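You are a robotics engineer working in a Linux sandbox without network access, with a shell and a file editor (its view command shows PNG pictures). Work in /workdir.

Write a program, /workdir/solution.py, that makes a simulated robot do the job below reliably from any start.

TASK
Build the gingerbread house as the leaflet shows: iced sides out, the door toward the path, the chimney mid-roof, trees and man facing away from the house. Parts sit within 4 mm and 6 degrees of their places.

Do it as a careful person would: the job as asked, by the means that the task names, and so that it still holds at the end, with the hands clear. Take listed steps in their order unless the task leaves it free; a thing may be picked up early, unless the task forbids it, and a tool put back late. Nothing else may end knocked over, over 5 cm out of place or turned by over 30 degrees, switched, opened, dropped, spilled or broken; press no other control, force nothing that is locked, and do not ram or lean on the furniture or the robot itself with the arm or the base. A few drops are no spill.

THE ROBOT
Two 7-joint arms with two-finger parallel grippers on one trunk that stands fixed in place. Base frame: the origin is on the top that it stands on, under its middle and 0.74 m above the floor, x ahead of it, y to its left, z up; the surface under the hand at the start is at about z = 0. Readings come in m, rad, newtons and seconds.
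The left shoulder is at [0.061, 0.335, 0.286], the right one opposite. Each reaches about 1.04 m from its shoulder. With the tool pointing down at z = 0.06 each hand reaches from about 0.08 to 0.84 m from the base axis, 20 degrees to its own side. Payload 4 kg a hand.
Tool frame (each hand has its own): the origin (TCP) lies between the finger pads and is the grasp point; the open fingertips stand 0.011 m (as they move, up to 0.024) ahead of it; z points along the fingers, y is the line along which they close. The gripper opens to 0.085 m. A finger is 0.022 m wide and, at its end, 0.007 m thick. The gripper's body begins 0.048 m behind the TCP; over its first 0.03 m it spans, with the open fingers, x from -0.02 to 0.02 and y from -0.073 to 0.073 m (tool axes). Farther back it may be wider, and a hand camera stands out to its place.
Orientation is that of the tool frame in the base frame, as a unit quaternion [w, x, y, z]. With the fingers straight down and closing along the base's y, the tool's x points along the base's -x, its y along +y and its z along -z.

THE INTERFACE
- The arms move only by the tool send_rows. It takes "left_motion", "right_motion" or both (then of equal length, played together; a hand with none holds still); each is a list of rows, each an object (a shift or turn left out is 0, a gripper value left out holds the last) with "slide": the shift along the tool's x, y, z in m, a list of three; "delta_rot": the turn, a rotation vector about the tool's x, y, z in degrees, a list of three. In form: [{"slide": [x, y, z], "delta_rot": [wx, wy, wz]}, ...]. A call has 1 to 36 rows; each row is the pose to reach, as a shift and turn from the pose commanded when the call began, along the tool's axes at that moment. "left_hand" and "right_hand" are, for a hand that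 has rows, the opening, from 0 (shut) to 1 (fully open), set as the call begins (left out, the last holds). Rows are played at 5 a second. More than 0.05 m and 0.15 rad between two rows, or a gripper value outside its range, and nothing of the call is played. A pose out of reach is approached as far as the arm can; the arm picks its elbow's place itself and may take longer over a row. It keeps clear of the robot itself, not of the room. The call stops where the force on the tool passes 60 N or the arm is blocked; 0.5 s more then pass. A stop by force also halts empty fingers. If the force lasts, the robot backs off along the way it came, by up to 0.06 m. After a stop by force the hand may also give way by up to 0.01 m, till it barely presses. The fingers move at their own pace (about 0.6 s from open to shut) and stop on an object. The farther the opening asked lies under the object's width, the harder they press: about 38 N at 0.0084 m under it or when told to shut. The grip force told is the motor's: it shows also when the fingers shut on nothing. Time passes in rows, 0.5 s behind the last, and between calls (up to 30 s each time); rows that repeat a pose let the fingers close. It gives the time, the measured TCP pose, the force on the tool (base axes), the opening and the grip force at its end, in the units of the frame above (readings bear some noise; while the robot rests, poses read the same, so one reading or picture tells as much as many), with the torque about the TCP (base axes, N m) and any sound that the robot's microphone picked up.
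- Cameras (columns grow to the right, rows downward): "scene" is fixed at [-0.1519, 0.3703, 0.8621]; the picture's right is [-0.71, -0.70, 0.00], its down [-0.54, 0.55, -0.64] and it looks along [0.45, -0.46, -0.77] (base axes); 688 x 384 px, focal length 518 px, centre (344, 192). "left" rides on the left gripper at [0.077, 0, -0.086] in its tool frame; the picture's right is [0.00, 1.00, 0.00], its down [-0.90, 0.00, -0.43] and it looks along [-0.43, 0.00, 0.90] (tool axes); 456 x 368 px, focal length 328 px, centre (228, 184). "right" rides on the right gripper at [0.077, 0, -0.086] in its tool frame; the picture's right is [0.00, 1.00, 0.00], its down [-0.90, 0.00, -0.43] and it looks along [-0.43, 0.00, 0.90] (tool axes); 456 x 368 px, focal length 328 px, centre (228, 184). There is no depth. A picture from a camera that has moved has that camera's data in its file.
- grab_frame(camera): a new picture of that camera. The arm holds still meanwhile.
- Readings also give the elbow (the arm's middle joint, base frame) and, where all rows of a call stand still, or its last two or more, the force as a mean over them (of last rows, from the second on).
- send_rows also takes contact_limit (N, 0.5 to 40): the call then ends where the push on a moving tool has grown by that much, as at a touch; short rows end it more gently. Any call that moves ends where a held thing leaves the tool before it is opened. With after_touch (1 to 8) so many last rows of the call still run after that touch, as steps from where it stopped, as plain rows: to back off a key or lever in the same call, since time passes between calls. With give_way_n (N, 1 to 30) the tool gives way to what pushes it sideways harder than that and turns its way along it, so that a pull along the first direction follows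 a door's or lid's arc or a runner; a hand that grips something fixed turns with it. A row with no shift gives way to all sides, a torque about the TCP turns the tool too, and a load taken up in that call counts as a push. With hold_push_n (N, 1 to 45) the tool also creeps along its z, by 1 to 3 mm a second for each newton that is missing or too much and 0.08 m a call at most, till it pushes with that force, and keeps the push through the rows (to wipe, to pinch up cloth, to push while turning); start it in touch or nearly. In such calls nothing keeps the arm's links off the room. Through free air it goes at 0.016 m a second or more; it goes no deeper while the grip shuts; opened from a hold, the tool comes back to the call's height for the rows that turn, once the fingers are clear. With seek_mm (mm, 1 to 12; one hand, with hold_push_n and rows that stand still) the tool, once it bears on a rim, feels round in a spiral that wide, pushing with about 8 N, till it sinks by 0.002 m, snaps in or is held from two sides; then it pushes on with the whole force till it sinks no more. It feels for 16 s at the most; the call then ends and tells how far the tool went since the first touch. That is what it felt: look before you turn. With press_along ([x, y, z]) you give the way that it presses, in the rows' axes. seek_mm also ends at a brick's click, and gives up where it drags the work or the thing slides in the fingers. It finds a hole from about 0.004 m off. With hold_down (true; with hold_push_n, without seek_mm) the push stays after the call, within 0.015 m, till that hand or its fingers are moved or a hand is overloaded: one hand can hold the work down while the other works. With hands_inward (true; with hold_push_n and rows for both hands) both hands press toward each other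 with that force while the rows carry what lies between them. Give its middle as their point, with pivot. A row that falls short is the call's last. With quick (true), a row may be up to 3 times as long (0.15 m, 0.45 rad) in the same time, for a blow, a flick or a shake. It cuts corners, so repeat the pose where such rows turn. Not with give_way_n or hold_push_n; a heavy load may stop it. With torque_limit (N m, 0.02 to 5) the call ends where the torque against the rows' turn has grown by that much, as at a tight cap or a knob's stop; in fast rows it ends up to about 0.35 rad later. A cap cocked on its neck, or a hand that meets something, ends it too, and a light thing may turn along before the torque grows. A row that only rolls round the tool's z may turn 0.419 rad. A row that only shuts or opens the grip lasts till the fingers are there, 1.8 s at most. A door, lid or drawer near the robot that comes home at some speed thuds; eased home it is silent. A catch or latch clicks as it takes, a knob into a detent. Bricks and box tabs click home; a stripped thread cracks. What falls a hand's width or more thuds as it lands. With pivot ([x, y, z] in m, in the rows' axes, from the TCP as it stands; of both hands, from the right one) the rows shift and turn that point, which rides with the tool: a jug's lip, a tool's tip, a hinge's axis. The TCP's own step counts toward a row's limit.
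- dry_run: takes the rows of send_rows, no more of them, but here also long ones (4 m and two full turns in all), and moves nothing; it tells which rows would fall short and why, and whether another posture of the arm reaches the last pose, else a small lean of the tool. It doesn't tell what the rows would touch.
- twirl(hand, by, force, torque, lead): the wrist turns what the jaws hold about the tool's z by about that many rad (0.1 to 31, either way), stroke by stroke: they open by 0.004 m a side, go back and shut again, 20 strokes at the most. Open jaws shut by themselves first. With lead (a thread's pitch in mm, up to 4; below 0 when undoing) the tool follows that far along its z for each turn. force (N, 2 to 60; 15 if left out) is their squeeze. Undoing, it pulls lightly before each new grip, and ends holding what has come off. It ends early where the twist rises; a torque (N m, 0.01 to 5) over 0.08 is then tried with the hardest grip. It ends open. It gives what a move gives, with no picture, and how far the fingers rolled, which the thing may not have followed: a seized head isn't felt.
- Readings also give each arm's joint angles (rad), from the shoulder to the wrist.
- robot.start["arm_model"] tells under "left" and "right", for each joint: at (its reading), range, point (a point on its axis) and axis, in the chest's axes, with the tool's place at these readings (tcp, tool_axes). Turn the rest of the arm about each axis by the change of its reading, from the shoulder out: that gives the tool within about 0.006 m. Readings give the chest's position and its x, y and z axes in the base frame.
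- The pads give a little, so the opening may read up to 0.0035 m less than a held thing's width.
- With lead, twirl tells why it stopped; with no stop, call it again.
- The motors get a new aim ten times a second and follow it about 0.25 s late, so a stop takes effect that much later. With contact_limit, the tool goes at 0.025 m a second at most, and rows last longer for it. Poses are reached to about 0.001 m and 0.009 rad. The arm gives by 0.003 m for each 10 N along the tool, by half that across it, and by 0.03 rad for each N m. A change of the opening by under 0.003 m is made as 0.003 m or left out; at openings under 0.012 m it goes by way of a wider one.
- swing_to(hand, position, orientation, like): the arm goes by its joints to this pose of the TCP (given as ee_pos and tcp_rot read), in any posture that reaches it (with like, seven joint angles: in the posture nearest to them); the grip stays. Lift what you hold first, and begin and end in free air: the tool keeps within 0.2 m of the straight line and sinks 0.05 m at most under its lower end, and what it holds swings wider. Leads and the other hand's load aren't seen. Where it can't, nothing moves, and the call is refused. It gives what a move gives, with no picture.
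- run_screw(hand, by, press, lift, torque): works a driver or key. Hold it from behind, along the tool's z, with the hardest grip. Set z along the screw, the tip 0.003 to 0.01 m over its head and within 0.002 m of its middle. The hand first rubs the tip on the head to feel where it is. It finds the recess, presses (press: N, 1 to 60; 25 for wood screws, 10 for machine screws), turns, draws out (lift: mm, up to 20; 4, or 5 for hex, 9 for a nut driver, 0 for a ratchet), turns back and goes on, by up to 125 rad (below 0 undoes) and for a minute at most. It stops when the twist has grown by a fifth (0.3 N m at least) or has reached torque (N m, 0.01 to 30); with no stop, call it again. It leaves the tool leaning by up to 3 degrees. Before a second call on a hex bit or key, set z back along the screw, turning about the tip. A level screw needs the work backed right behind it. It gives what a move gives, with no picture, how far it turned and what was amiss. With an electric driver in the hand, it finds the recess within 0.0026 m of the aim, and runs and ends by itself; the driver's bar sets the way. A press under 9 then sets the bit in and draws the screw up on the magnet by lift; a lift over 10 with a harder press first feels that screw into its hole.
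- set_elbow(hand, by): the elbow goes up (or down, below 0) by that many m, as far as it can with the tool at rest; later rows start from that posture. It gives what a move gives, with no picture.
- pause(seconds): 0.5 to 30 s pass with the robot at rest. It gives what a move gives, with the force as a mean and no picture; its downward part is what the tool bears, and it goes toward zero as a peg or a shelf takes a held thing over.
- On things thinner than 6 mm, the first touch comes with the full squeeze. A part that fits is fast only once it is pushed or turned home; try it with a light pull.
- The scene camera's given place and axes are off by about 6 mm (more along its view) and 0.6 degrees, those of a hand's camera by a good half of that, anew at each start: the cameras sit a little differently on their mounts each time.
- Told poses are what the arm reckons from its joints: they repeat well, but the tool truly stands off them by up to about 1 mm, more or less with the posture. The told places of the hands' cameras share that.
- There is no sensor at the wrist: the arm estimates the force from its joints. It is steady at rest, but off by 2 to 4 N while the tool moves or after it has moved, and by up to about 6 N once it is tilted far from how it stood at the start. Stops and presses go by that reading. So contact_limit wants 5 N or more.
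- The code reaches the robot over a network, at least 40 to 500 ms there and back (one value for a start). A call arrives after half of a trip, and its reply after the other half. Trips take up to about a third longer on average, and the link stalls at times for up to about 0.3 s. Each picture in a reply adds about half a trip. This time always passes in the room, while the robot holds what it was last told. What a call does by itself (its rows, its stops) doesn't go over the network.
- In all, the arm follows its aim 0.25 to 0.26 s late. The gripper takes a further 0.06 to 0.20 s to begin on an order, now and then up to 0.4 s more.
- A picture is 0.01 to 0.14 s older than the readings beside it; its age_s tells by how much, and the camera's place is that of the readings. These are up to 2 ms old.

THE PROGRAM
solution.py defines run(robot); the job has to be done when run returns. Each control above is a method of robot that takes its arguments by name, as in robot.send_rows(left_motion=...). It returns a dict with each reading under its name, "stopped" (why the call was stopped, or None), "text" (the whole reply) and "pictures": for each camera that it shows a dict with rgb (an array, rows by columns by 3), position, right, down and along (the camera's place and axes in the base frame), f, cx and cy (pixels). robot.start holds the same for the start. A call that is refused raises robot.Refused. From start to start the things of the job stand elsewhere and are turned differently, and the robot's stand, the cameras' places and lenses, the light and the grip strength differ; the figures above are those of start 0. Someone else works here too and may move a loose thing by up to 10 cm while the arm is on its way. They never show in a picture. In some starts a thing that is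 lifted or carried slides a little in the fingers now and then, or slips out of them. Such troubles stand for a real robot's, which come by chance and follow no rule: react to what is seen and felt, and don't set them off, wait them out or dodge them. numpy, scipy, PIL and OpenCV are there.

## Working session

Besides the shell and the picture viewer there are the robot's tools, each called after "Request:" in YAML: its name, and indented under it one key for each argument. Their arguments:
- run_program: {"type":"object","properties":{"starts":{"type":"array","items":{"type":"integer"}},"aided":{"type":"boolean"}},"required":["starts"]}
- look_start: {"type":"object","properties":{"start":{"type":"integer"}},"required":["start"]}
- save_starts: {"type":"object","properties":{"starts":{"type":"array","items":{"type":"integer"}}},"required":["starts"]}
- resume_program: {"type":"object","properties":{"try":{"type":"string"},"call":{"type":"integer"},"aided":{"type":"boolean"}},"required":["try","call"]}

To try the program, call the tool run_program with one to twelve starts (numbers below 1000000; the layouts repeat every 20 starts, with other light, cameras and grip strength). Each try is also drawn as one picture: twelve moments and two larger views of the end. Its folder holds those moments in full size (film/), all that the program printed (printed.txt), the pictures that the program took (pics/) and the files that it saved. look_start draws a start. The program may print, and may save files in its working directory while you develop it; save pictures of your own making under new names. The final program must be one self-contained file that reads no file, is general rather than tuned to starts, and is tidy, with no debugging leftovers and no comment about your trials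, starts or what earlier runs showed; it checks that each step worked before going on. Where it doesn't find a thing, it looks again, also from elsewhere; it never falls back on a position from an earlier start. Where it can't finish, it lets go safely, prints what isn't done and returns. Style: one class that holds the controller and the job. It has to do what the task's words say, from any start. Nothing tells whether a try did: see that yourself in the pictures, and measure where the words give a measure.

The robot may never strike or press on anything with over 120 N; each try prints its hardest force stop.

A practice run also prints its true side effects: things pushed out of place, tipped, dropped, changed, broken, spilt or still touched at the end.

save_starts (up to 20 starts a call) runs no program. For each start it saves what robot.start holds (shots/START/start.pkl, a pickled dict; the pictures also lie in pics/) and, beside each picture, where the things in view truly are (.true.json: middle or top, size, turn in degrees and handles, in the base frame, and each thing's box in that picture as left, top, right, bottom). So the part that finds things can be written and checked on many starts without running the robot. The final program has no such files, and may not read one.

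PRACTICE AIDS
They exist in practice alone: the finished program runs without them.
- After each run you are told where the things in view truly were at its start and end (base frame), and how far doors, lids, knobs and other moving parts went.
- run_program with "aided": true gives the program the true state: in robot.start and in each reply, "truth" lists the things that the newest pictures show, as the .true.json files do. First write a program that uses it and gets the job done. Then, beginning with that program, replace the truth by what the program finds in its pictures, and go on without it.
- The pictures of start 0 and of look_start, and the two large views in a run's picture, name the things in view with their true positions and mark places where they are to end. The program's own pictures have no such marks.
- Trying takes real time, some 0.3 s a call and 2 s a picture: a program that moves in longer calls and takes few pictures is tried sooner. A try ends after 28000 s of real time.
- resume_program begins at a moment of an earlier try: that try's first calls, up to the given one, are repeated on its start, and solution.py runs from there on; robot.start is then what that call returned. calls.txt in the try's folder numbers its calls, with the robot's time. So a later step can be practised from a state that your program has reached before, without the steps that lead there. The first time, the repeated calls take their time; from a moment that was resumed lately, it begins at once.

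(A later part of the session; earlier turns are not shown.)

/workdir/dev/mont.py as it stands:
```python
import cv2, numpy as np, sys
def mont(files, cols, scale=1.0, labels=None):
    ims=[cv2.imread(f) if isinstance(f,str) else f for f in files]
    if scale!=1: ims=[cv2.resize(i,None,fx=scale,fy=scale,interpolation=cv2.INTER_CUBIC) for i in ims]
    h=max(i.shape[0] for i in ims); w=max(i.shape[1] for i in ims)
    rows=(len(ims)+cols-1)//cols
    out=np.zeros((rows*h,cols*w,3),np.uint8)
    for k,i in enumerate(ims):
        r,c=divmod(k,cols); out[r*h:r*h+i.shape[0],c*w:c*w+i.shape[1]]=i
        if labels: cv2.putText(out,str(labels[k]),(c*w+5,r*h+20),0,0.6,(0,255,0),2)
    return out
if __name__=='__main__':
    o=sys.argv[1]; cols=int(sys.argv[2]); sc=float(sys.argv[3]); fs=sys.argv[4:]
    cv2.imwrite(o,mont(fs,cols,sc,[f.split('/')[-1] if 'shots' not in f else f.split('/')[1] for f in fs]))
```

View /workdir/view/a.png

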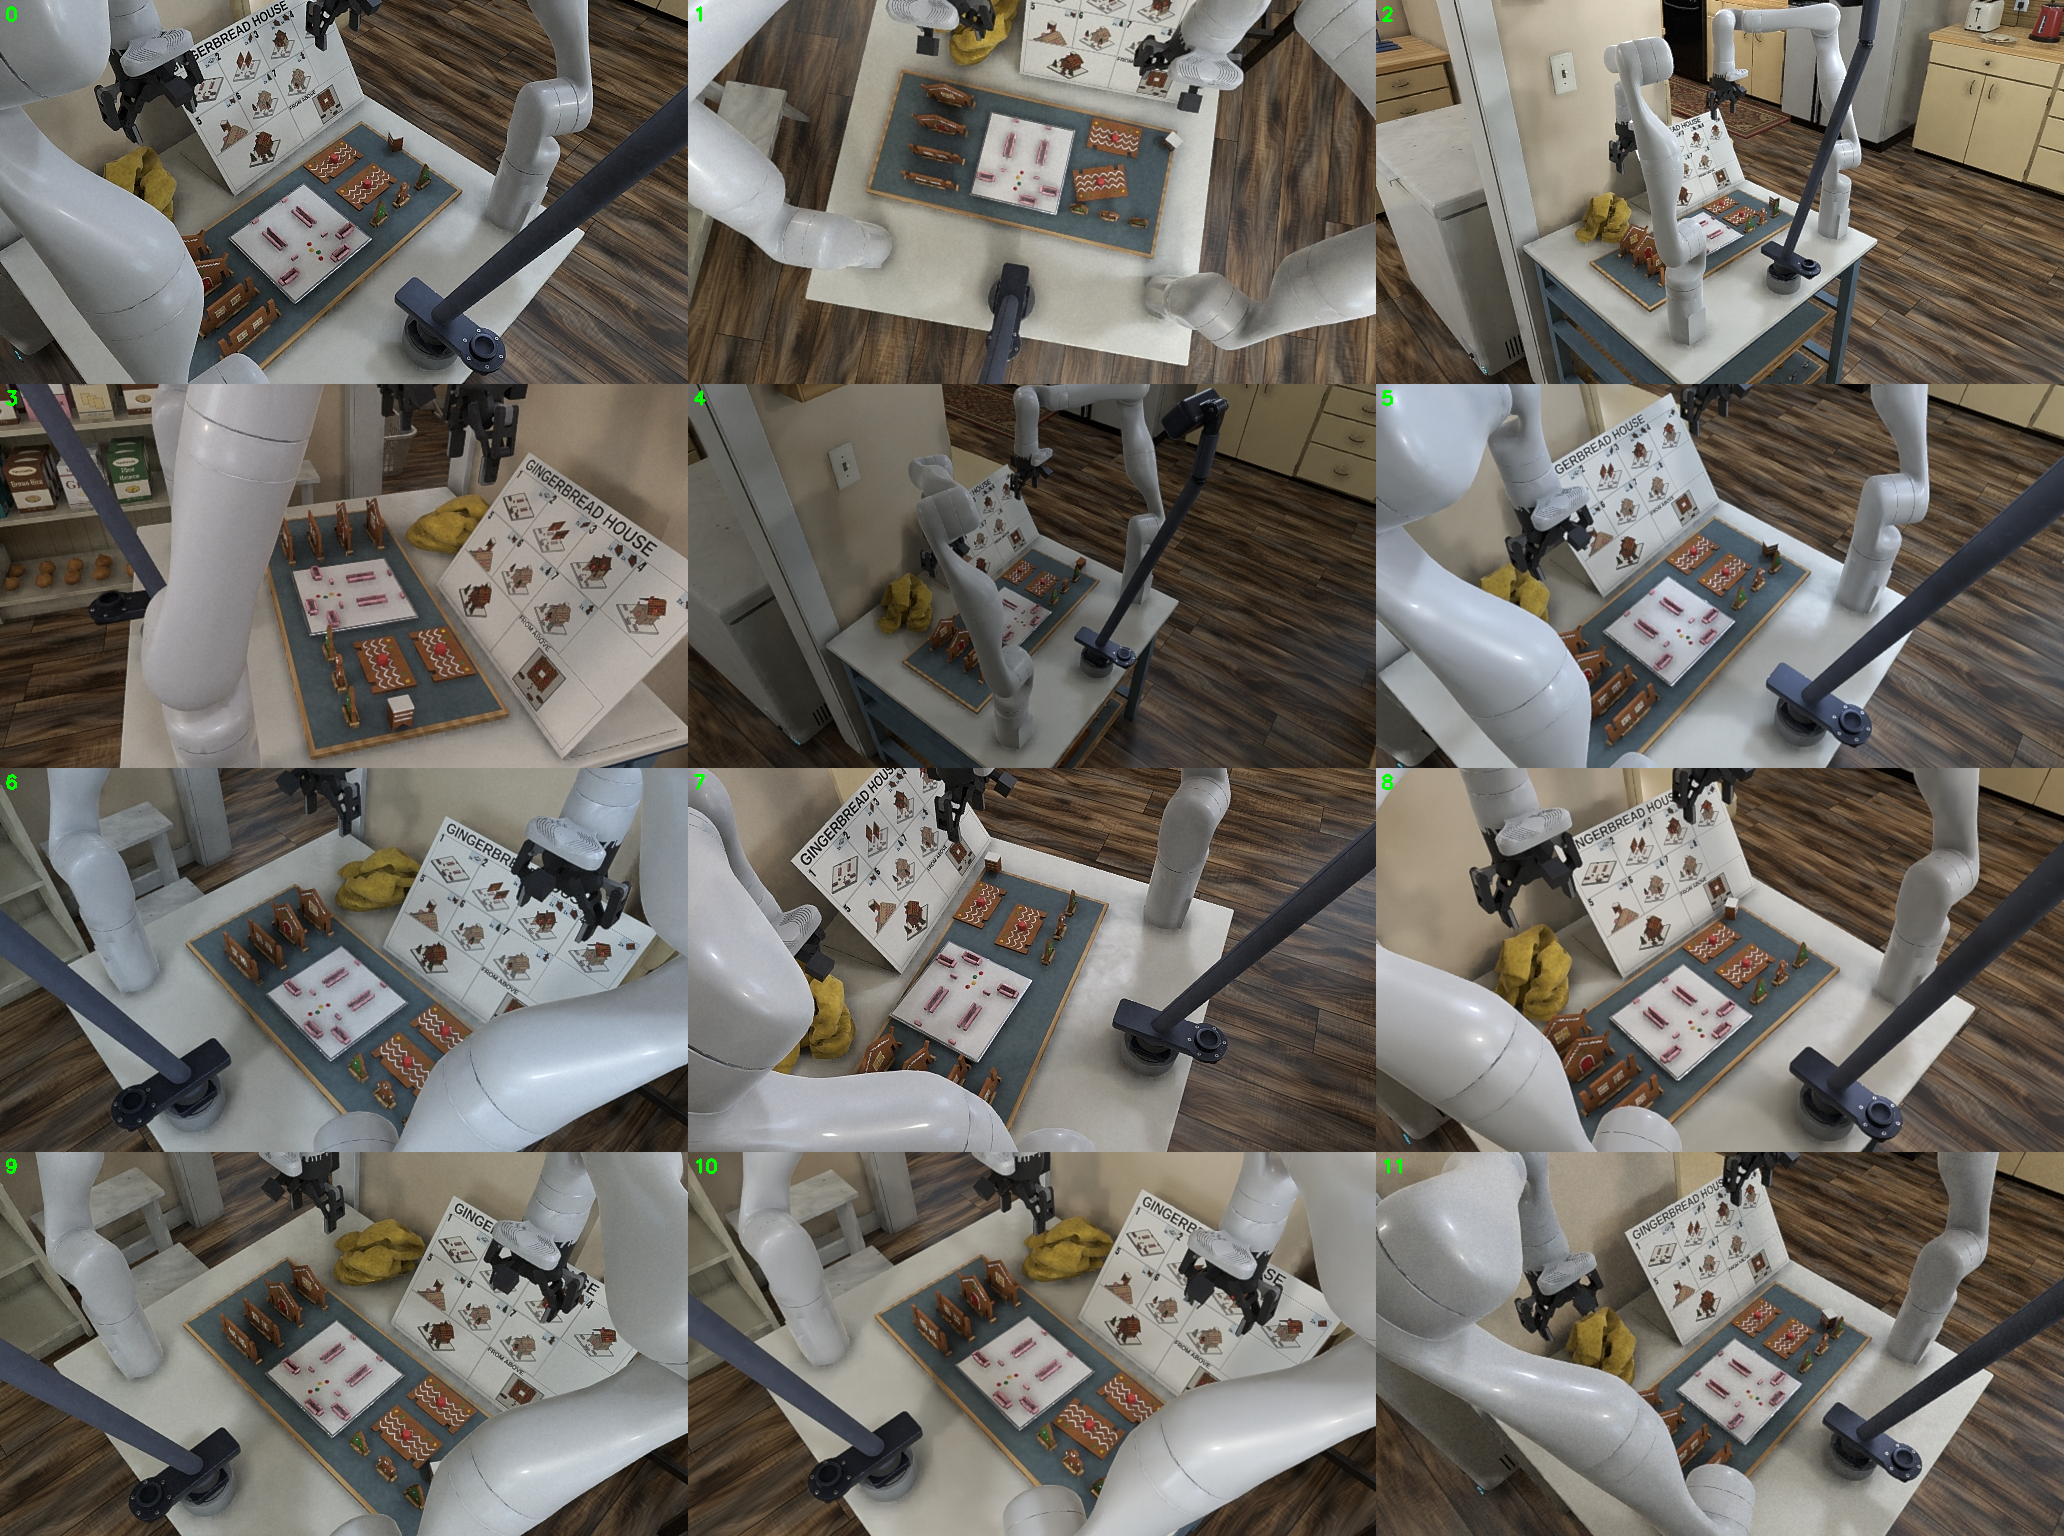

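View /workdir/view/b.png

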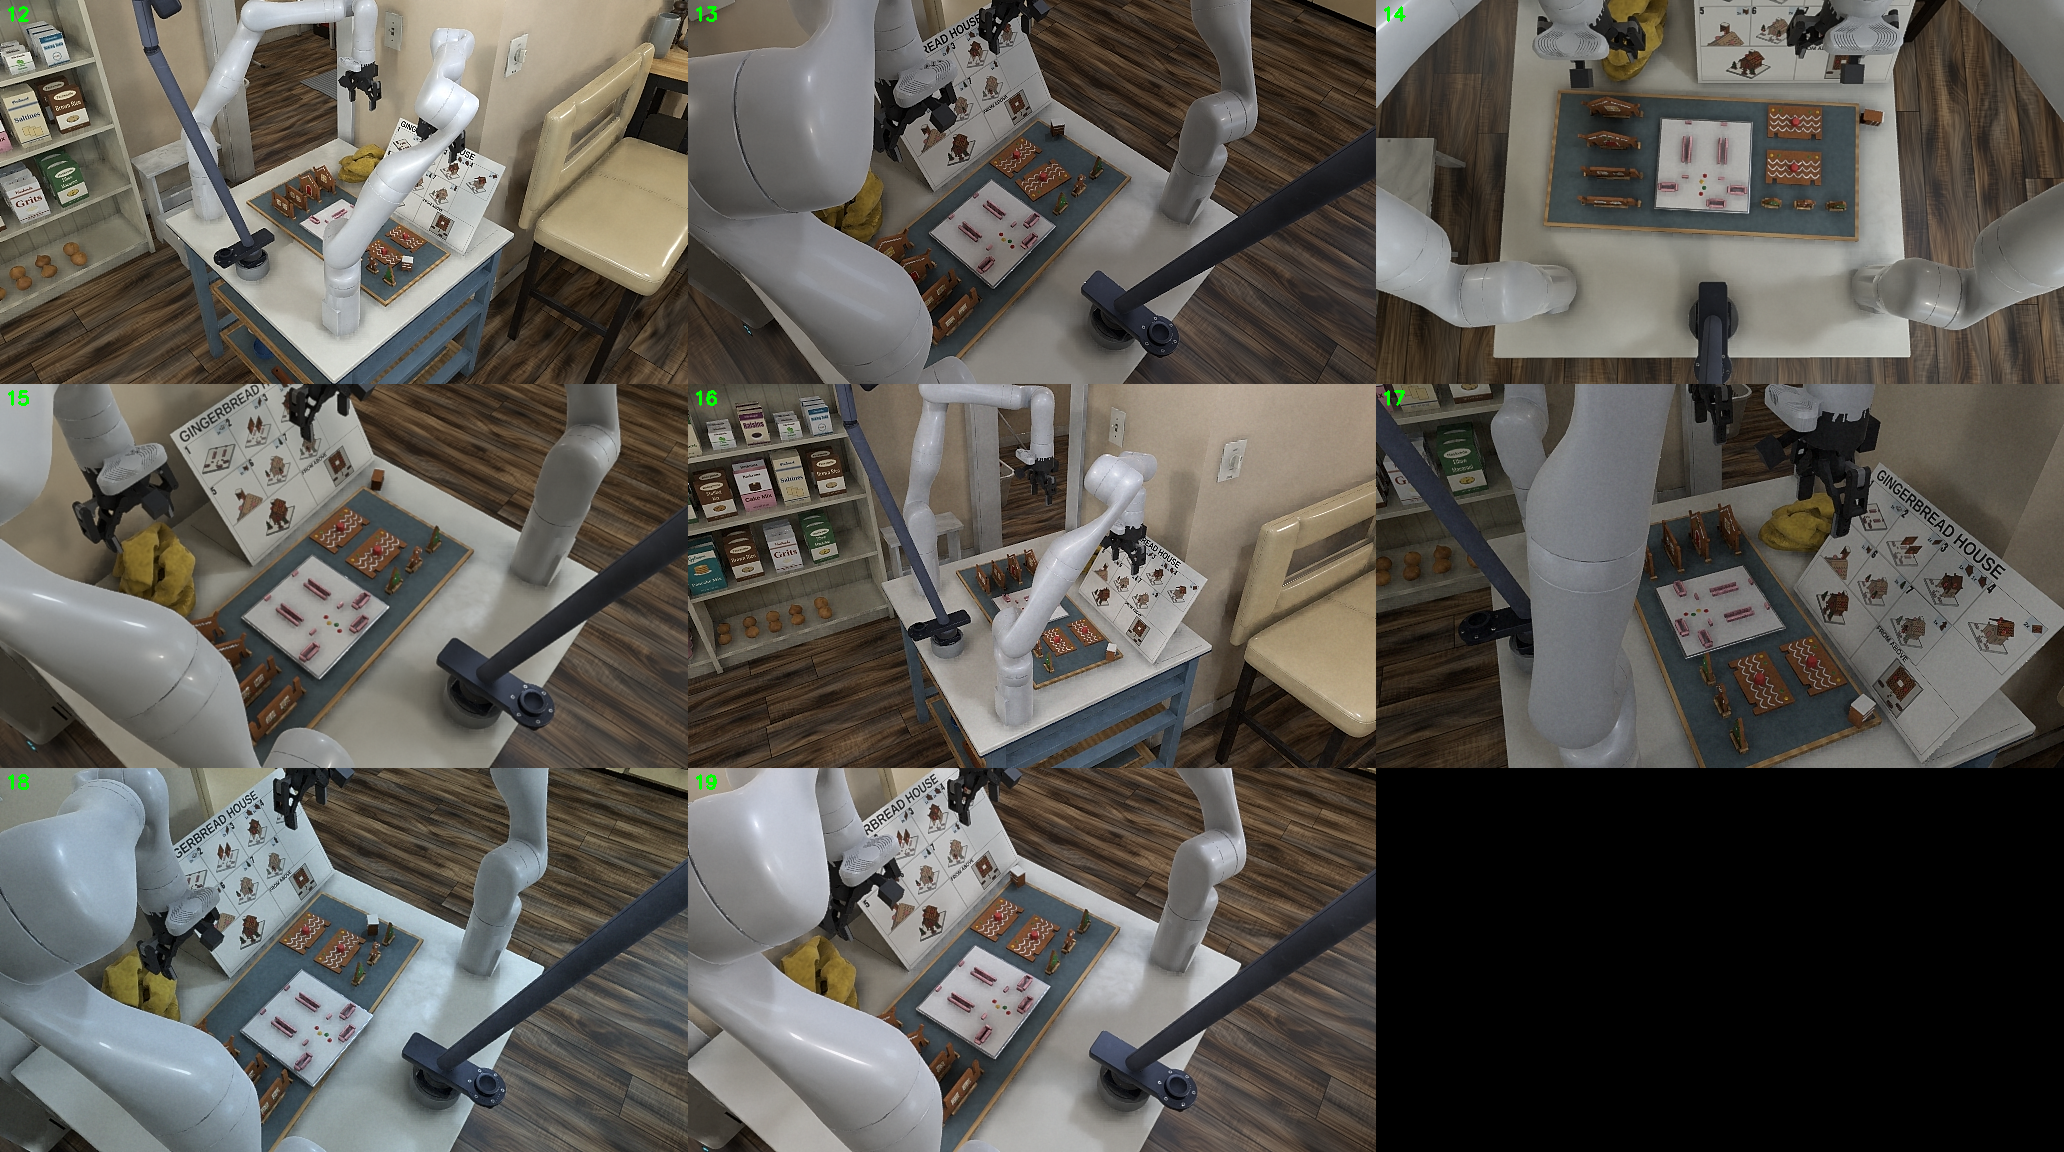

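```bash
cd /workdir && python3 - <<'E'
import json,numpy as np,pickle
for s in range(20):
    seen={}
    for c in ['scene','left','right']:
        for t in json.load(open(f'shots/{s}/pics/000_{c}.true.json'))['things']:
            seen[(t['name'].replace('gingerbread ',''),tuple(t['centre']))]=t
    pb=[t for (n,_),t in seen.items() if n=='parts board'][0]
    a=np.radians(pb['yaw']+90); R=np.array([[np.cos(a),np.sin(a)],[-np.sin(a),np.cos(a)]])
    out=f"{s} PB {pb['centre'][:2]} {pb['yaw']} |"
    for (n,_),t in seen.items():
        if n in('cake board','roof','chimney'):
            p=R@(np.array(t['centre'][:2])-pb['centre'][:2])*1000
            out+=f" {n[:4]} {p[0]:.0f},{p[1]:.0f},{t['centre'][2]*1000:.0f} y{t['yaw']:.0f} t{t['tilt']}|"
        if n=='leaflet': out+=f" L{t['centre'][:2]}{t['yaw']}|"
    oth=[n for (n,_) in seen if n not in('cake board','roof','chimney','leaflet','wall','door gable','window gable','tree','man','parts board','yellow t-shirt')]
    print(out,oth)
    d=pickle.load(open(f'shots/{s}/start.pkl','rb'))
    print('     ',d['left_ee_pos'],d['right_ee_pos'],d['left_tcp_rot'],d['pictures']['left']['f'],d['pictures']['right']['f'],d['pictures']['left']['rgb'].shape, d['chest position'])
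E
```

```text
0 PB [0.314, 0.02] -91.0 | cake -5,-0,22 y-91 t0| roof -2,-190,23 y-91 t0| roof 98,-191,23 y-91 t0| chim 35,-321,33 y-28 t0| L[0.598, -0.169]-88.0| []
      [0.4356, 0.148, 0.3345] [0.4779, -0.2597, 0.2635] [0.0, 0.001, 1.0, 0.001] 327.9 327.9 (368, 456, 3) [0.0001, -0.0, 0.2858]
1 PB [0.304, 0.028] -93.0 | cake -5,-0,22 y-93 t0| roof -13,-180,23 y107 t0| roof 98,-191,23 y-93 t0| chim 111,-317,33 y57 t0| L[0.602, -0.139]-92.0| []
      [0.4296, 0.1641, 0.3381] [0.4128, -0.2025, 0.3329] [0.0, 0.0, 1.0, 0.0] 327.9 327.9 (368, 456, 3) [0.0001, 0.0, 0.2858]
2 PB [0.326, 0.023] -91.0 | cake 9,-8,22 y178 t0| roof 0,-190,23 y-91 t0| roof 100,-189,23 y-91 t0| chim -34,-326,33 y169 t0| L[0.6, -0.175]-90.0| []
      [0.4133, 0.2003, 0.3148] [0.4871, -0.2428, 0.3302] [0.0, 0.0, 1.0, 0.0] 327.9 327.9 (368, 456, 3) [0.0, -0.0, 0.2857]
3 PB [0.331, 0.035] -91.0 | cake -5,-0,22 y-91 t0| roof -3,-190,23 y-91 t0| roof 97,-191,23 y-91 t0| chim -18,-307,33 y-1 t0| L[0.6, -0.175]-90.0| []
      [0.4376, 0.1398, 0.3133] [0.4369, -0.1436, 0.3456] [0.0, 0.002, 1.0, 0.0] 327.9 327.9 (368, 456, 3) [-0.0001, -0.0001, 0.2859]
4 PB [0.327, 0.021] -89.0 | cake -5,0,22 y-89 t0| roof -1,-190,23 y-89 t0| roof 99,-190,23 y-89 t0| chim -51,-357,15 y90 t90| L[0.6, -0.175]-90.0| []
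      [0.4289, 0.1648, 0.2913] [0.4732, -0.2676, 0.2906] [0.0, 0.0, 1.0, 0.0] 327.9 327.9 (368, 456, 3) [0.0002, 0.0, 0.2858]
5 PB [0.331, 0.005] -91.0 | cake -5,1,22 y-91 t0| roof -2,-190,23 y-91 t0| roof 98,-190,23 y-91 t0| chim -42,-311,33 y61 t0| L[0.6, -0.175]-90.0| []
      [0.4427, 0.1247, 0.2564] [0.4579, -0.2938, 0.3115] [0.001, 0.0, 1.0, 0.001] 327.9 327.9 (368, 456, 3) [0.0001, 0.0, 0.2857]
6 PB [0.324, 0.002] -90.0 | cake -5,0,22 y-90 t0| roof -2,-190,23 y-90 t0| roof 98,-191,23 y-90 t0| chim 114,-301,33 y62 t0| L[0.595, -0.157]-88.0| []
      [0.432, 0.157, 0.2996] [0.4725, -0.27, 0.3461] [0.0, 0.0, 1.0, -0.001] 327.9 327.9 (368, 456, 3) [0.0001, 0.0001, 0.286]
7 PB [0.324, 0.032] -90.0 | cake 36,10,22 y-6 t0| roof 1,-190,23 y-90 t0| roof 110,-216,23 y-92 t0| chim 128,-323,33 y-177 t0| L[0.6, -0.175]-90.0| []
      [0.4913, 0.2326, 0.2653] [0.428, -0.1685, 0.2656] [0.0, 0.0, 1.0, 0.0] 327.9 327.9 (368, 456, 3) [-0.0, 0.0001, 0.2858]
8 PB [0.324, 0.044] -90.0 | cake -5,0,22 y-90 t0| roof -1,-190,23 y-90 t0| roof 99,-190,23 y-90 t0| chim 131,-286,33 y120 t0| L[0.586, -0.156]-90.0| []
      [0.4142, 0.1994, 0.3491] [0.4326, -0.1563, 0.3444] [0.0, 0.0, 1.0, 0.0] 327.9 327.9 (368, 456, 3) [0.0, 0.0003, 0.2859]
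9 PB [0.324, 0.014] -89.0 | cake -5,-1,22 y-89 t0| roof -2,-190,23 y-89 t0| roof 98,-192,23 y-89 t0| chim -27,-283,33 y57 t0| L[0.6, -0.175]-90.0| []
      [0.4237, 0.1794, 0.2635] [0.4974, -0.219, 0.3011] [0.001, 0.0, 1.0, 0.0] 327.9 327.9 (368, 456, 3) [-0.0, -0.0001, 0.2857]
10 PB [0.325, 0.003] -90.0 | cake -5,0,22 y-90 t0| roof -5,-177,23 y97 t0| roof 98,-191,23 y-90 t0| chim 85,-302,33 y-172 t0| L[0.6, -0.175]-90.0| []
      [0.4384, 0.14, 0.2494] [0.4813, -0.2539, 0.2823] [0.0, 0.0, 1.0, 0.0] 327.9 327.9 (368, 456, 3) [0.0001, -0.0001, 0.2859]
11 PB [0.276, 0.037] -89.0 | cake -5,0,22 y-89 t0| roof -1,-190,23 y-89 t0| roof 99,-190,23 y-89 t0| chim -44,-290,33 y-23 t0| L[0.55, -0.175]-90.0| []
      [0.4766, 0.2618, 0.2724] [0.4292, -0.1659, 0.3477] [0.001, -0.001, 1.0, 0.0] 327.9 327.9 (368, 456, 3) [0.0001, 0.0001, 0.2856]
12 PB [0.325, -0.045] -89.0 | cake -5,0,22 y-89 t0| roof -1,-190,23 y-89 t0| roof 99,-190,23 y-89 t0| chim -4,-281,33 y-55 t0| L[0.604, -0.191]-90.0| []
      [0.5373, 0.0836, 0.3394] [0.455, -0.2973, 0.3541] [0.0, 0.0, 1.0, 0.0] 327.9 327.9 (368, 456, 3) [-0.0002, -0.0001, 0.2859]
13 PB [0.326, 0.018] -88.0 | cake -5,0,22 y-88 t0| roof 2,-181,23 y80 t0| roof 98,-191,23 y-88 t0| chim 74,-320,33 y-123 t0| L[0.6, -0.175]-90.0| []
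      [0.3616, 0.1027, 0.3549] [0.4931, -0.2285, 0.2965] [0.001, 0.002, 1.0, 0.002] 327.9 327.9 (368, 456, 3) [-0.0, 0.0, 0.2857]
14 PB [0.321, 0.02] -93.0 | cake -5,-0,22 y-93 t0| roof -1,-190,23 y-93 t0| roof 99,-190,23 y-93 t0| chim 118,-355,15 y-100 t90| L[0.6, -0.175]-90.0| []
      [0.4274, 0.1691, 0.3137] [0.4217, -0.1836, 0.3384] [0.0, 0.0, 1.0, 0.0] 327.9 327.9 (368, 456, 3) [-0.0002, -0.0001, 0.286]
15 PB [0.325, 0.044] -91.0 | cake -5,1,22 y-91 t0| roof 0,-190,23 y-91 t0| roof 100,-188,23 y-91 t0| chim 136,-361,15 y-64 t90| L[0.602, -0.17]-88.0| []
      [0.5002, 0.2119, 0.2735] [0.4392, -0.1368, 0.2894] [0.0, 0.0, 1.0, 0.0] 327.9 327.9 (368, 456, 3) [-0.0001, 0.0001, 0.2858]
16 PB [0.312, 0.032] -93.0 | cake -5,-0,22 y-93 t0| roof -1,-190,23 y-93 t0| roof 98,-190,23 y-93 t0| chim 107,-323,33 y42 t0| L[0.6, -0.17]-92.0| []
      [0.4291, 0.1651, 0.3425] [0.5105, -0.1858, 0.2507] [0.0, 0.002, 1.0, 0.0] 327.9 327.9 (368, 456, 3) [0.0001, -0.0002, 0.286]
17 PB [0.337, -0.025] -90.0 | cake -5,0,22 y-90 t0| roof 0,-190,23 y-90 t0| roof 100,-189,23 y-90 t0| chim 117,-313,33 y20 t0| L[0.6, -0.225]-90.0| []
      [0.3649, 0.0916, 0.3377] [0.4051, -0.2184, 0.3521] [0.0, 0.0, 1.0, 0.0] 327.9 327.9 (368, 456, 3) [-0.0002, 0.0001, 0.2856]
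18 PB [0.334, 0.026] -89.0 | cake -51,12,22 y-94 t0| roof -1,-190,23 y-89 t0| roof 99,-190,23 y-89 t0| chim -32,-284,33 y-51 t0| L[0.6, -0.175]-90.0| []
      [0.4387, 0.1376, 0.2494] [0.4216, -0.1838, 0.3558] [0.0, 0.0, 1.0, 0.0] 327.9 327.9 (368, 456, 3) [-0.0001, -0.0, 0.2859]
19 PB [0.33, 0.006] -89.0 | cake -5,-1,22 y-89 t0| roof -0,-190,23 y-89 t0| roof 100,-190,23 y-89 t0| chim 129,-314,33 y165 t0| L[0.605, -0.169]-89.0| []
      [0.4458, 0.1124, 0.3005] [0.4936, -0.227, 0.2708] [0.0, 0.001, 1.0, 0.0] 327.9 327.9 (368, 456, 3) [-0.0001, 0.0, 0.2859]
```

Request:
look_start:
  start: 14

```text
t: 0.0
left_ee_pos: [0.4274, 0.1691, 0.3137]
left_tcp_rot: [0.0, 0.0, 1.0, 0.0]
left_wrist_force: [0.0, 0.2, 0.1]
left_moment: [-0.02, 0.0, 0.01]
left_gripper_width: 0.0852
left_gripper_force: 0.1
left_joint angles: [-0.103, 0.297, -0.684, 1.559, 0.19, 1.354, 2.539]
left_elbow: [0.1782, 0.349, 0.689]
right_ee_pos: [0.4217, -0.1836, 0.3384]
right_tcp_rot: [0.001, 0.001, 1.0, 0.001]
right_wrist_force: [0.2, 0.0, -0.1]
right_moment: [0.0, 0.02, 0.0]
right_gripper_width: 0.0852
right_gripper_force: 0.1
right_joint angles: [-0.262, 0.29, -0.86, 1.522, 0.22, 1.429, 2.532]
right_elbow: [0.1699, -0.3671, 0.69]
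chest position: [-0.0002, -0.0001, 0.286]
chest axes: [[1.0, -0.0002, 0.0], [0.0002, 1.0, 0.0], [0.0, 0.0, 1.0]]
pictures: runs/002_start14/pics/000_scene.png, runs/002_start14/pics/000_right.png, runs/002_start14/pics/000_left.png
```

```bash
cd /workdir && python3 dev/mont.py view/a.png 2 1.5 runs/002_start14/pics/000_scene.png shots/4/pics/000_scene.png; ls runs runs/*
```

```text
runs:
002_start14

runs/002_start14:
pics
```

View /workdir/view/a.png

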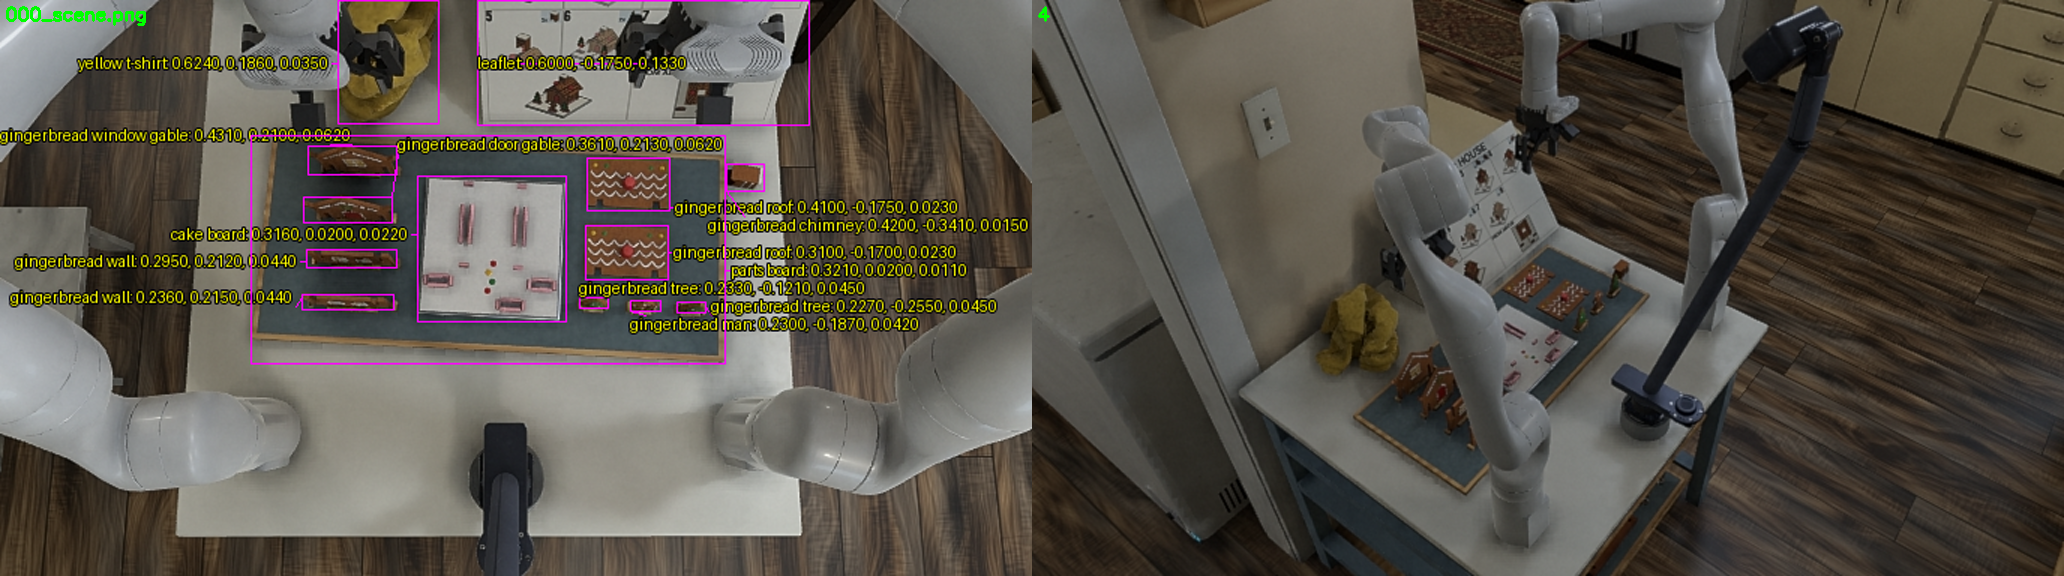

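```bash
cd /workdir && cat > dev/base.py <<'E'
import numpy as np, pickle, time
from scipy.spatial.transform import Rotation as Rot
def unit(v):
    v=np.asarray(v,float); return v/np.linalg.norm(v)
def Rz(d): return Rot.from_euler('z',d,degrees=True).as_matrix()
def Ry(d): return Rot.from_euler('y',d,degrees=True).as_matrix()
def Rx(d): return Rot.from_euler('x',d,degrees=True).as_matrix()
DOWN=np.diag([-1.,1,-1])
CAMP=np.array([0.077,0,-0.086])
CAMR=np.array([[0,1,0],[-0.9026,0,-0.4305],[-0.4305,0,0.9026]]).T
class B:
    def __init__(s,robot):
        s.r=robot; s.last=robot.start; s.n=0; s.shots=[]
    def pose(s,h):
        q=s.last[h+'_tcp_rot']
        return np.array(s.last[h+'_ee_pos']),Rot.from_quat([q[1],q[2],q[3],q[0]]).as_matrix()
    def rows(s,h,p,R,step=0.04,ang=0.13):
        p0,R0=s.pose(h)
        d=R0.T@(np.asarray(p)-p0); w=Rot.from_matrix(R0.T@R).as_rotvec()
        n=int(max(1,np.ceil(np.linalg.norm(d)/step),np.ceil(np.linalg.norm(w)/ang)))
        return [{'slide':list(map(float,d*(i+1)/n)),'delta_rot':list(map(float,np.degrees(w)*(i+1)/n))} for i in range(n)]
    def go(s,h,p,R,grip=None,step=0.04,**k):
        while True:
            rows=s.rows(h,p,R,step)
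            a={h+'_motion':rows[:36]}
            if grip is not None: a[h+'_hand']=grip
            s.last=s.r.send_rows(**a,**k)
            if len(rows)<=36 or s.last['stopped']: break
        p1,R1=s.pose(h)
        print('go',h,np.round(p,4),'err',np.round((p1-p)*1000,1),round(np.degrees(Rot.from_matrix(R1.T@R).magnitude()),2),s.last['stopped'],'F',s.last[h+'_wrist_force'],'w',s.last[h+'_gripper_width'],'q',s.last[h+'_joint angles'],list(s.last.get('pictures',{})))
        return s.last
    def shot(s,h,tag=''):
        r=s.r.grab_frame(camera=h)
        pic=r['pictures'][h]
        s.shots.append(dict(tag=tag,cam=h,pic=pic,pose=s.pose(h) if h!='scene' else None,truth=r.get('truth')))
        return r
    def look(s,h,target,dist,R,tag=''):
        along=R@CAMR[:,2]
        cam=np.asarray(target)-dist*along
        s.go(h,cam-R@CAMP,R)
        return s.shot(h,tag)
    def save(s):
        pickle.dump(s.shots,open('shots.pkl','wb'))
E
cat > dev/ex1.py <<'E'
def run(robot):
    b=B(robot)
    p,R=b.pose('right')
    r=b.go('right',[0.36,-0.2,0.3],R); print(r['text']); print(r.keys())
    R=Ry(-38)@DOWN
    n=np.array([-0.89,0,0.45]); up=np.array([0.45,0,0.89])
    c=np.array([0.57,-0.169,0.133])
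    r=b.look('right',c,0.33,R,'leaf'); print(r['text'],r.keys())
    for v,u in [(0.06,0.15),(0.06,0.05),(0.06,-0.05),(0.06,-0.15),(-0.02,-0.1),(-0.02,0.05),(-0.02,0.15)]:
        b.look('right',c+up*v+np.array([0,u,0]),0.17,R,'leaf')
    b.go('right',[0.36,-0.25,0.25],DOWN)
    R=Ry(25)@DOWN
    b.look('left',[0.31,0.02,0.02],0.28,R,'cake')
    b.look('left',[0.32,0.21,0.02],0.3,R,'racks')
    b.look('left',[0.22,0.21,0.04],0.2,Ry(-15)@DOWN,'racks')
    b.look('left',[0.35,0.21,0.07],0.2,Ry(-15)@DOWN,'racks')
    b.look('left',[0.42,0.21,0.07],0.2,Ry(-15)@DOWN,'racks')
    b.look('right',[0.33,-0.2,0.02],0.3,R,'roofs')
    b.save()
E
cat dev/base.py dev/ex1.py > solution.py
```

```text
(no output)
```

Request:
run_program:
  starts: [0]
  aided: true

```text
start 0: the program ran to its end; ended at 32 s after 30 calls; force stops 0; side effects: none; picture: runs/003_start0/film.png
truly, at the start (base frame, m): cake board middle [0.309, 0.02, 0.022], turned -91.0 degrees; gingerbread wall middle [0.224, 0.212, 0.044], turned -91.0 degrees; gingerbread wall middle [0.284, 0.21, 0.044], turned -91.0 degrees; gingerbread door gable middle [0.349, 0.214, 0.062], turned -91.0 degrees; gingerbread window gable middle [0.419, 0.212, 0.062], turned -91.0 degrees; gingerbread roof middle [0.309, -0.17, 0.023], turned -91.0 degrees; gingerbread roof middle [0.409, -0.173, 0.023], turned -91.0 degrees; gingerbread chimney middle [0.343, -0.302, 0.033], turned -28.0 degrees; gingerbread tree middle [0.231, -0.124, 0.045], turned -91.0 degrees; gingerbread man middle [0.23, -0.191, 0.042], turned -91.0 degrees; gingerbread tree middle [0.228, -0.258, 0.045], turned -91.0 degrees; leaflet middle [0.598, -0.169, 0.133], turned -88.0 degrees; yellow t-shirt middle [0.624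, 0.186, 0.035], its own corners (two of the hem, then the upper outer ends) [[0.648, 0.126, 0.001], [0.601, 0.177, 0.001], [0.635, 0.292, 0.001], [0.663, 0.21, 0.001]], the middle of its top edge [0.645, 0.202, 0.077], 17% lying open; parts board middle [0.314, 0.02, 0.011], turned -91.0 degrees
truly, at the end (base frame, m): cake board middle [0.309, 0.02, 0.022], turned -91.0 degrees; gingerbread wall middle [0.224, 0.212, 0.044], turned -91.0 degrees; gingerbread wall middle [0.284, 0.21, 0.044], turned -91.0 degrees; gingerbread door gable middle [0.349, 0.214, 0.062], turned -91.0 degrees; gingerbread window gable middle [0.419, 0.212, 0.062], turned -91.0 degrees; gingerbread roof middle [0.309, -0.17, 0.023], turned -91.0 degrees; gingerbread roof middle [0.409, -0.173, 0.023], turned -91.0 degrees; gingerbread chimney middle [0.343, -0.302, 0.033], turned -28.0 degrees; gingerbread tree middle [0.231, -0.124, 0.045], turned -91.0 degrees; gingerbread man middle [0.23, -0.191, 0.042], turned -91.0 degrees; gingerbread tree middle [0.228, -0.258, 0.045], turned -91.0 degrees; parts board middle [0.314, 0.02, 0.011], turned -91.0 degrees; leaflet middle [0.598, -0.169, 0.133], turned -88.0 degrees; yellow t-shirt middle [0.624, 0.186, 0.035], its own corners (two of the hem, then the upper outer ends) [[0.648, 0.126, 0.001], [0.601, 0.177, 0.001], [0.635, 0.292, 0.001], [0.663, 0.21, 0.001]], the middle of its top edge [0.645, 0.202, 0.077], 17% lying open
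t', 'right_gripper_width', 'right_gripper_force', 'right_joint angles', 'right_elbow', "right joints allow a turn about the tool's z of", 'chest position', 'chest axes', 'truth', 'pictures'])
go right [ 0.3883 -0.169   0.2599] err [ 0.9 -0.5  0.4] 0.23 None F [-2.5, -0.2, 2.1] w 0.0851 q [-1.337, 0.079, -2.169, 2.313, 1.016, 0.639, 1.543] []
taken dict_keys(['stopped', 'text', 'taken', 'truth', 'pictures'])
go right [ 0.5585 -0.019   0.2419] err [-0.3  1.2 -1. ] 0.46 None F [-3.3, -1.0, 2.1] w 0.0851 q [-2.009, -0.499, -2.559, 1.721, 0.274, 0.478, 2.25] []
go right [ 0.5585 -0.119   0.2419] err [-0.2  1.2  0.5] 0.21 None F [-2.1, -0.2, 0.2] w 0.0851 q [-2.14, -0.367, -2.539, 1.93, 0.3, 0.319, 2.393] []
go right [ 0.5585 -0.219   0.2419] err [-0.5 -0.2  0.4] 0.31 None F [-1.6, 0.7, 1.5] w 0.0851 q [-2.508, -0.243, -2.707, 2.075, 0.232, 0.199, 2.69] []
go right [ 0.5585 -0.319   0.2419] err [ 0.  23.8 -0.1] 0.22 None F [-2.2, 1.5, 0.9] w 0.0851 q [-3.061, -0.188, -3.084, 2.126, 0.03, 0.168, 3.084] []
go right [ 0.5225 -0.269   0.1707] err [ 0.4 -0.4 -0.1] 0.41 None F [-3.0, 0.0, 1.9] w 0.0851 q [-2.688, -0.318, -2.758, 2.318, 0.229, -0.133, 2.77] []
go right [ 0.5225 -0.119   0.1707] err [-0.8 -1.7 -0.3] 0.18 None F [-2.6, 0.2, 2.0] w 0.0851 q [-1.99, -0.497, -2.384, 2.119, 0.003, 0.065, 2.58] []
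go right [ 0.5225 -0.019   0.1707] err [0.  1.8 0.3] 0.29 None F [-2.5, -0.1, 2.0] w 0.0851 q [-1.801, -0.637, -2.344, 1.894, 0.012, 0.255, 2.361] []
go right [ 0.36 -0.25  0.25] err [ 0.2 -0.8  0.9] 0.4 None F [0.8, 2.5, -0.1] w 0.0851 q [-2.274, -0.112, -2.396, 1.96, -0.082, 1.098, 3.058] []
go left [0.341  0.02   0.1895] err [-0.  -1.1  0.7] 0.07 None F [-0.1, -0.9, 0.1] w 0.0851 q [0.363, 0.677, -0.482, 1.463, -0.014, 1.375, 2.351] []
go left [0.3508 0.21   0.2095] err [-0.2  0.8 -1. ] 0.37 None F [-0.1, -0.6, -0.8] w 0.0851 q [-0.038, 0.483, -0.447, 1.723, 0.031, 1.384, 2.726] []
go left [0.1867 0.21   0.1289] err [32.1  0.5 15.8] 7.79 None F [0.8, 0.5, -0.5] w 0.0851 q [0.129, -0.023, -0.625, 2.532, 0.143, 0.543, 2.272] []
go left [0.3167 0.21   0.1589] err [ 0.8  0.  -0.9] 0.58 None F [-0.1, 0.2, -1.8] w 0.0851 q [0.079, 0.08, -0.527, 2.412, 0.398, 0.48, 2.199] []
go left [0.3867 0.21   0.1589] err [ 0.1 -0.1  0.5] 0.18 None F [-0.2, -0.5, 0.0] w 0.0851 q [0.038, 0.211, -0.478, 2.258, 0.466, 0.511, 2.257] []
go right [ 0.3608 -0.2     0.2095] err [-0.2  0.5 -0. ] 0.39 None F [1.3, -0.8, -0.8] w 0.0851 q [-2.714, -0.478, -2.861, 1.681, -0.197, 1.443, 3.06] []
```

```bash
cd /workdir && ls runs/003_start0 runs/003_start0/pics runs/003_start0/film; head -c 2500 runs/003_start0/printed.txt; cat runs/003_start0/calls.txt | head -8; python3 dev/mont.py view/a.png 3 1.5 $(ls runs/003_start0/pics/*right.png | sed -n 2,10p)
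```

```text
runs/003_start0:
calls.txt
film
film.png
pics
printed.txt
shots.pkl
solution.py

runs/003_start0/film:
00_0s.png
01_5s.png
02_5s.png
03_11s.png
04_11s.png
05_16s.png
06_16s.png
07_22s.png
08_22s.png
09_28s.png
10_28s.png
11_32s.png

runs/003_start0/pics:
000_left.json
000_left.png
000_right.json
000_right.png
000_scene.json
000_scene.png
003_right.json
003_right.png
006_right.json
006_right.png
008_right.json
008_right.png
010_right.json
010_right.png
013_right.json
013_right.png
015_right.json
015_right.png
017_right.json
017_right.png
020_right.json
020_right.png
024_left.json
024_left.png
026_left.json
026_left.png
028_left.json
028_left.png
031_left.json
031_left.png
033_left.json
033_left.png
035_right.json
035_right.png
go right [ 0.36 -0.2   0.3 ] err [-0.8  0.  -0.6] 0.32 None F [0.6, 0.6, -0.7] w 0.0851 q [-0.723, 0.354, -1.475, 1.796, 0.368, 1.325, 2.302] []
t: 1.4
left_ee_pos: [0.4356, 0.148, 0.3344]
left_tcp_rot: [0.0, 0.001, 1.0, 0.001]
left_wrist_force: [0.0, 0.1, -0.2]
left_moment: [-0.02, -0.01, 0.0]
left_gripper_width: 0.0851
left_gripper_force: 0.0
left_joint angles: [0.147, 0.286, -0.414, 1.457, 0.115, 1.422, 2.581]
left_elbow: [0.1759, 0.319, 0.69]
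right_ee_pos: [0.3592, -0.2, 0.2994]
right_tcp_rot: [0.003, 0.001, 1.0, -0.001]
right_wrist_force: [0.6, 0.6, -0.7]
right_moment: [0.03, 0.16, 0.06]
right_gripper_width: 0.0851
right_gripper_force: 0.0
right_joint angles: [-0.723, 0.354, -1.475, 1.796, 0.368, 1.325, 2.302]
right_elbow: [0.1581, -0.4312, 0.6828]
right joints allow a turn about the tool's z of: [5.76, -1.571]
chest position: [0.0001, -0.0, 0.2858]
chest axes: [[1.0, 0.0, 0.0], [0.0, 1.0, 0.0], [0.0, 0.0, 1.0]]
dict_keys(['stopped', 'text', 't', 'left_ee_pos', 'left_tcp_rot', 'left_wrist_force', 'left_moment', 'left_gripper_width', 'left_gripper_force', 'left_joint angles', 'left_elbow', 'right_ee_pos', 'right_tcp_rot', 'right_wrist_force', 'right_moment', 'right_gripper_width', 'right_gripper_force', 'right_joint angles', 'right_elbow', "right joints allow a turn about the tool's z of", 'chest position', 'chest axes', 'truth', 'pictures'])
go right [ 0.3883 -0.169   0.2599] err [ 0.9 -0.5  0.4] 0.23 None F [-2.5, -0.2, 2.1] w 0.0851 q [-1.337, 0.079, -2.169, 2.313, 1.016, 0.639, 1.543] []
taken dict_keys(['stopped', 'text', 'taken', 'truth', 'pictures'])
go right [ 0.5585 -0.019   0.2419] err [-0.3  1.2 -1. ] 0.46 None F [-3.3, -1.0, 2.1] w 0.0851 q [-2.009, -0.499, -2.559, 1.721, 0.274, 0.478, 2.25] []
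go right [ 0.5585 -0.119   0.2419] err [-0.2  1.2  0.5] 0.21 None F [-2.1, -0.2, 0.2] w 0.0851 q [-2.14, -0.367, -2.539, 1.93, 0.3, 0.319, 2.393] []
go right [ 0.5585 -0.219   0.2419] err [-0.5 -0.2  0.4] 0.31 None F [-1.6, 0.7, 1.5] w 0.0851 q [-2.508, -0.243, -2.707, 2.075, 0.232, 0.199, 2.69] []
go right [ 0.5585 -0.319   0.2419] err [ 0.  23.8 -0.1] 0.22 None F [-2.2, 1.5, 0.9] w 0.0851 q [-3.061, -0.188, -3.084, 2.126, 0.03, 0.168, 3.084] []
go right [ 0.5225 -0.269   0.1707] err [ 0.4 -0.4 -0.1] 0.41 None F [-3.0, 0.0, 1.9] w 0.0851 q [-2.688, -0.318, -2.758, 2.318, 0.229, -0.133, 2.77] []
go right [ 0.5225 -0.119   0.1707] err [-0.8 -1.7 -0.3] 0.18 None F [-2.6, 0.2, 2.0] w 0.0851 q [-1.99, -0.497, -2.384, 2.119, 0.003, 0.065, 2.58] []
go righ1 1.4 s send_rows
2 3.4 s send_rows
3 3.5 s grab_frame
4 5.5 s send_rows
5 5.7 s grab_frame
6 7.8 s send_rows
7 7.9 s grab_frame
8 9.3 s send_rows
```

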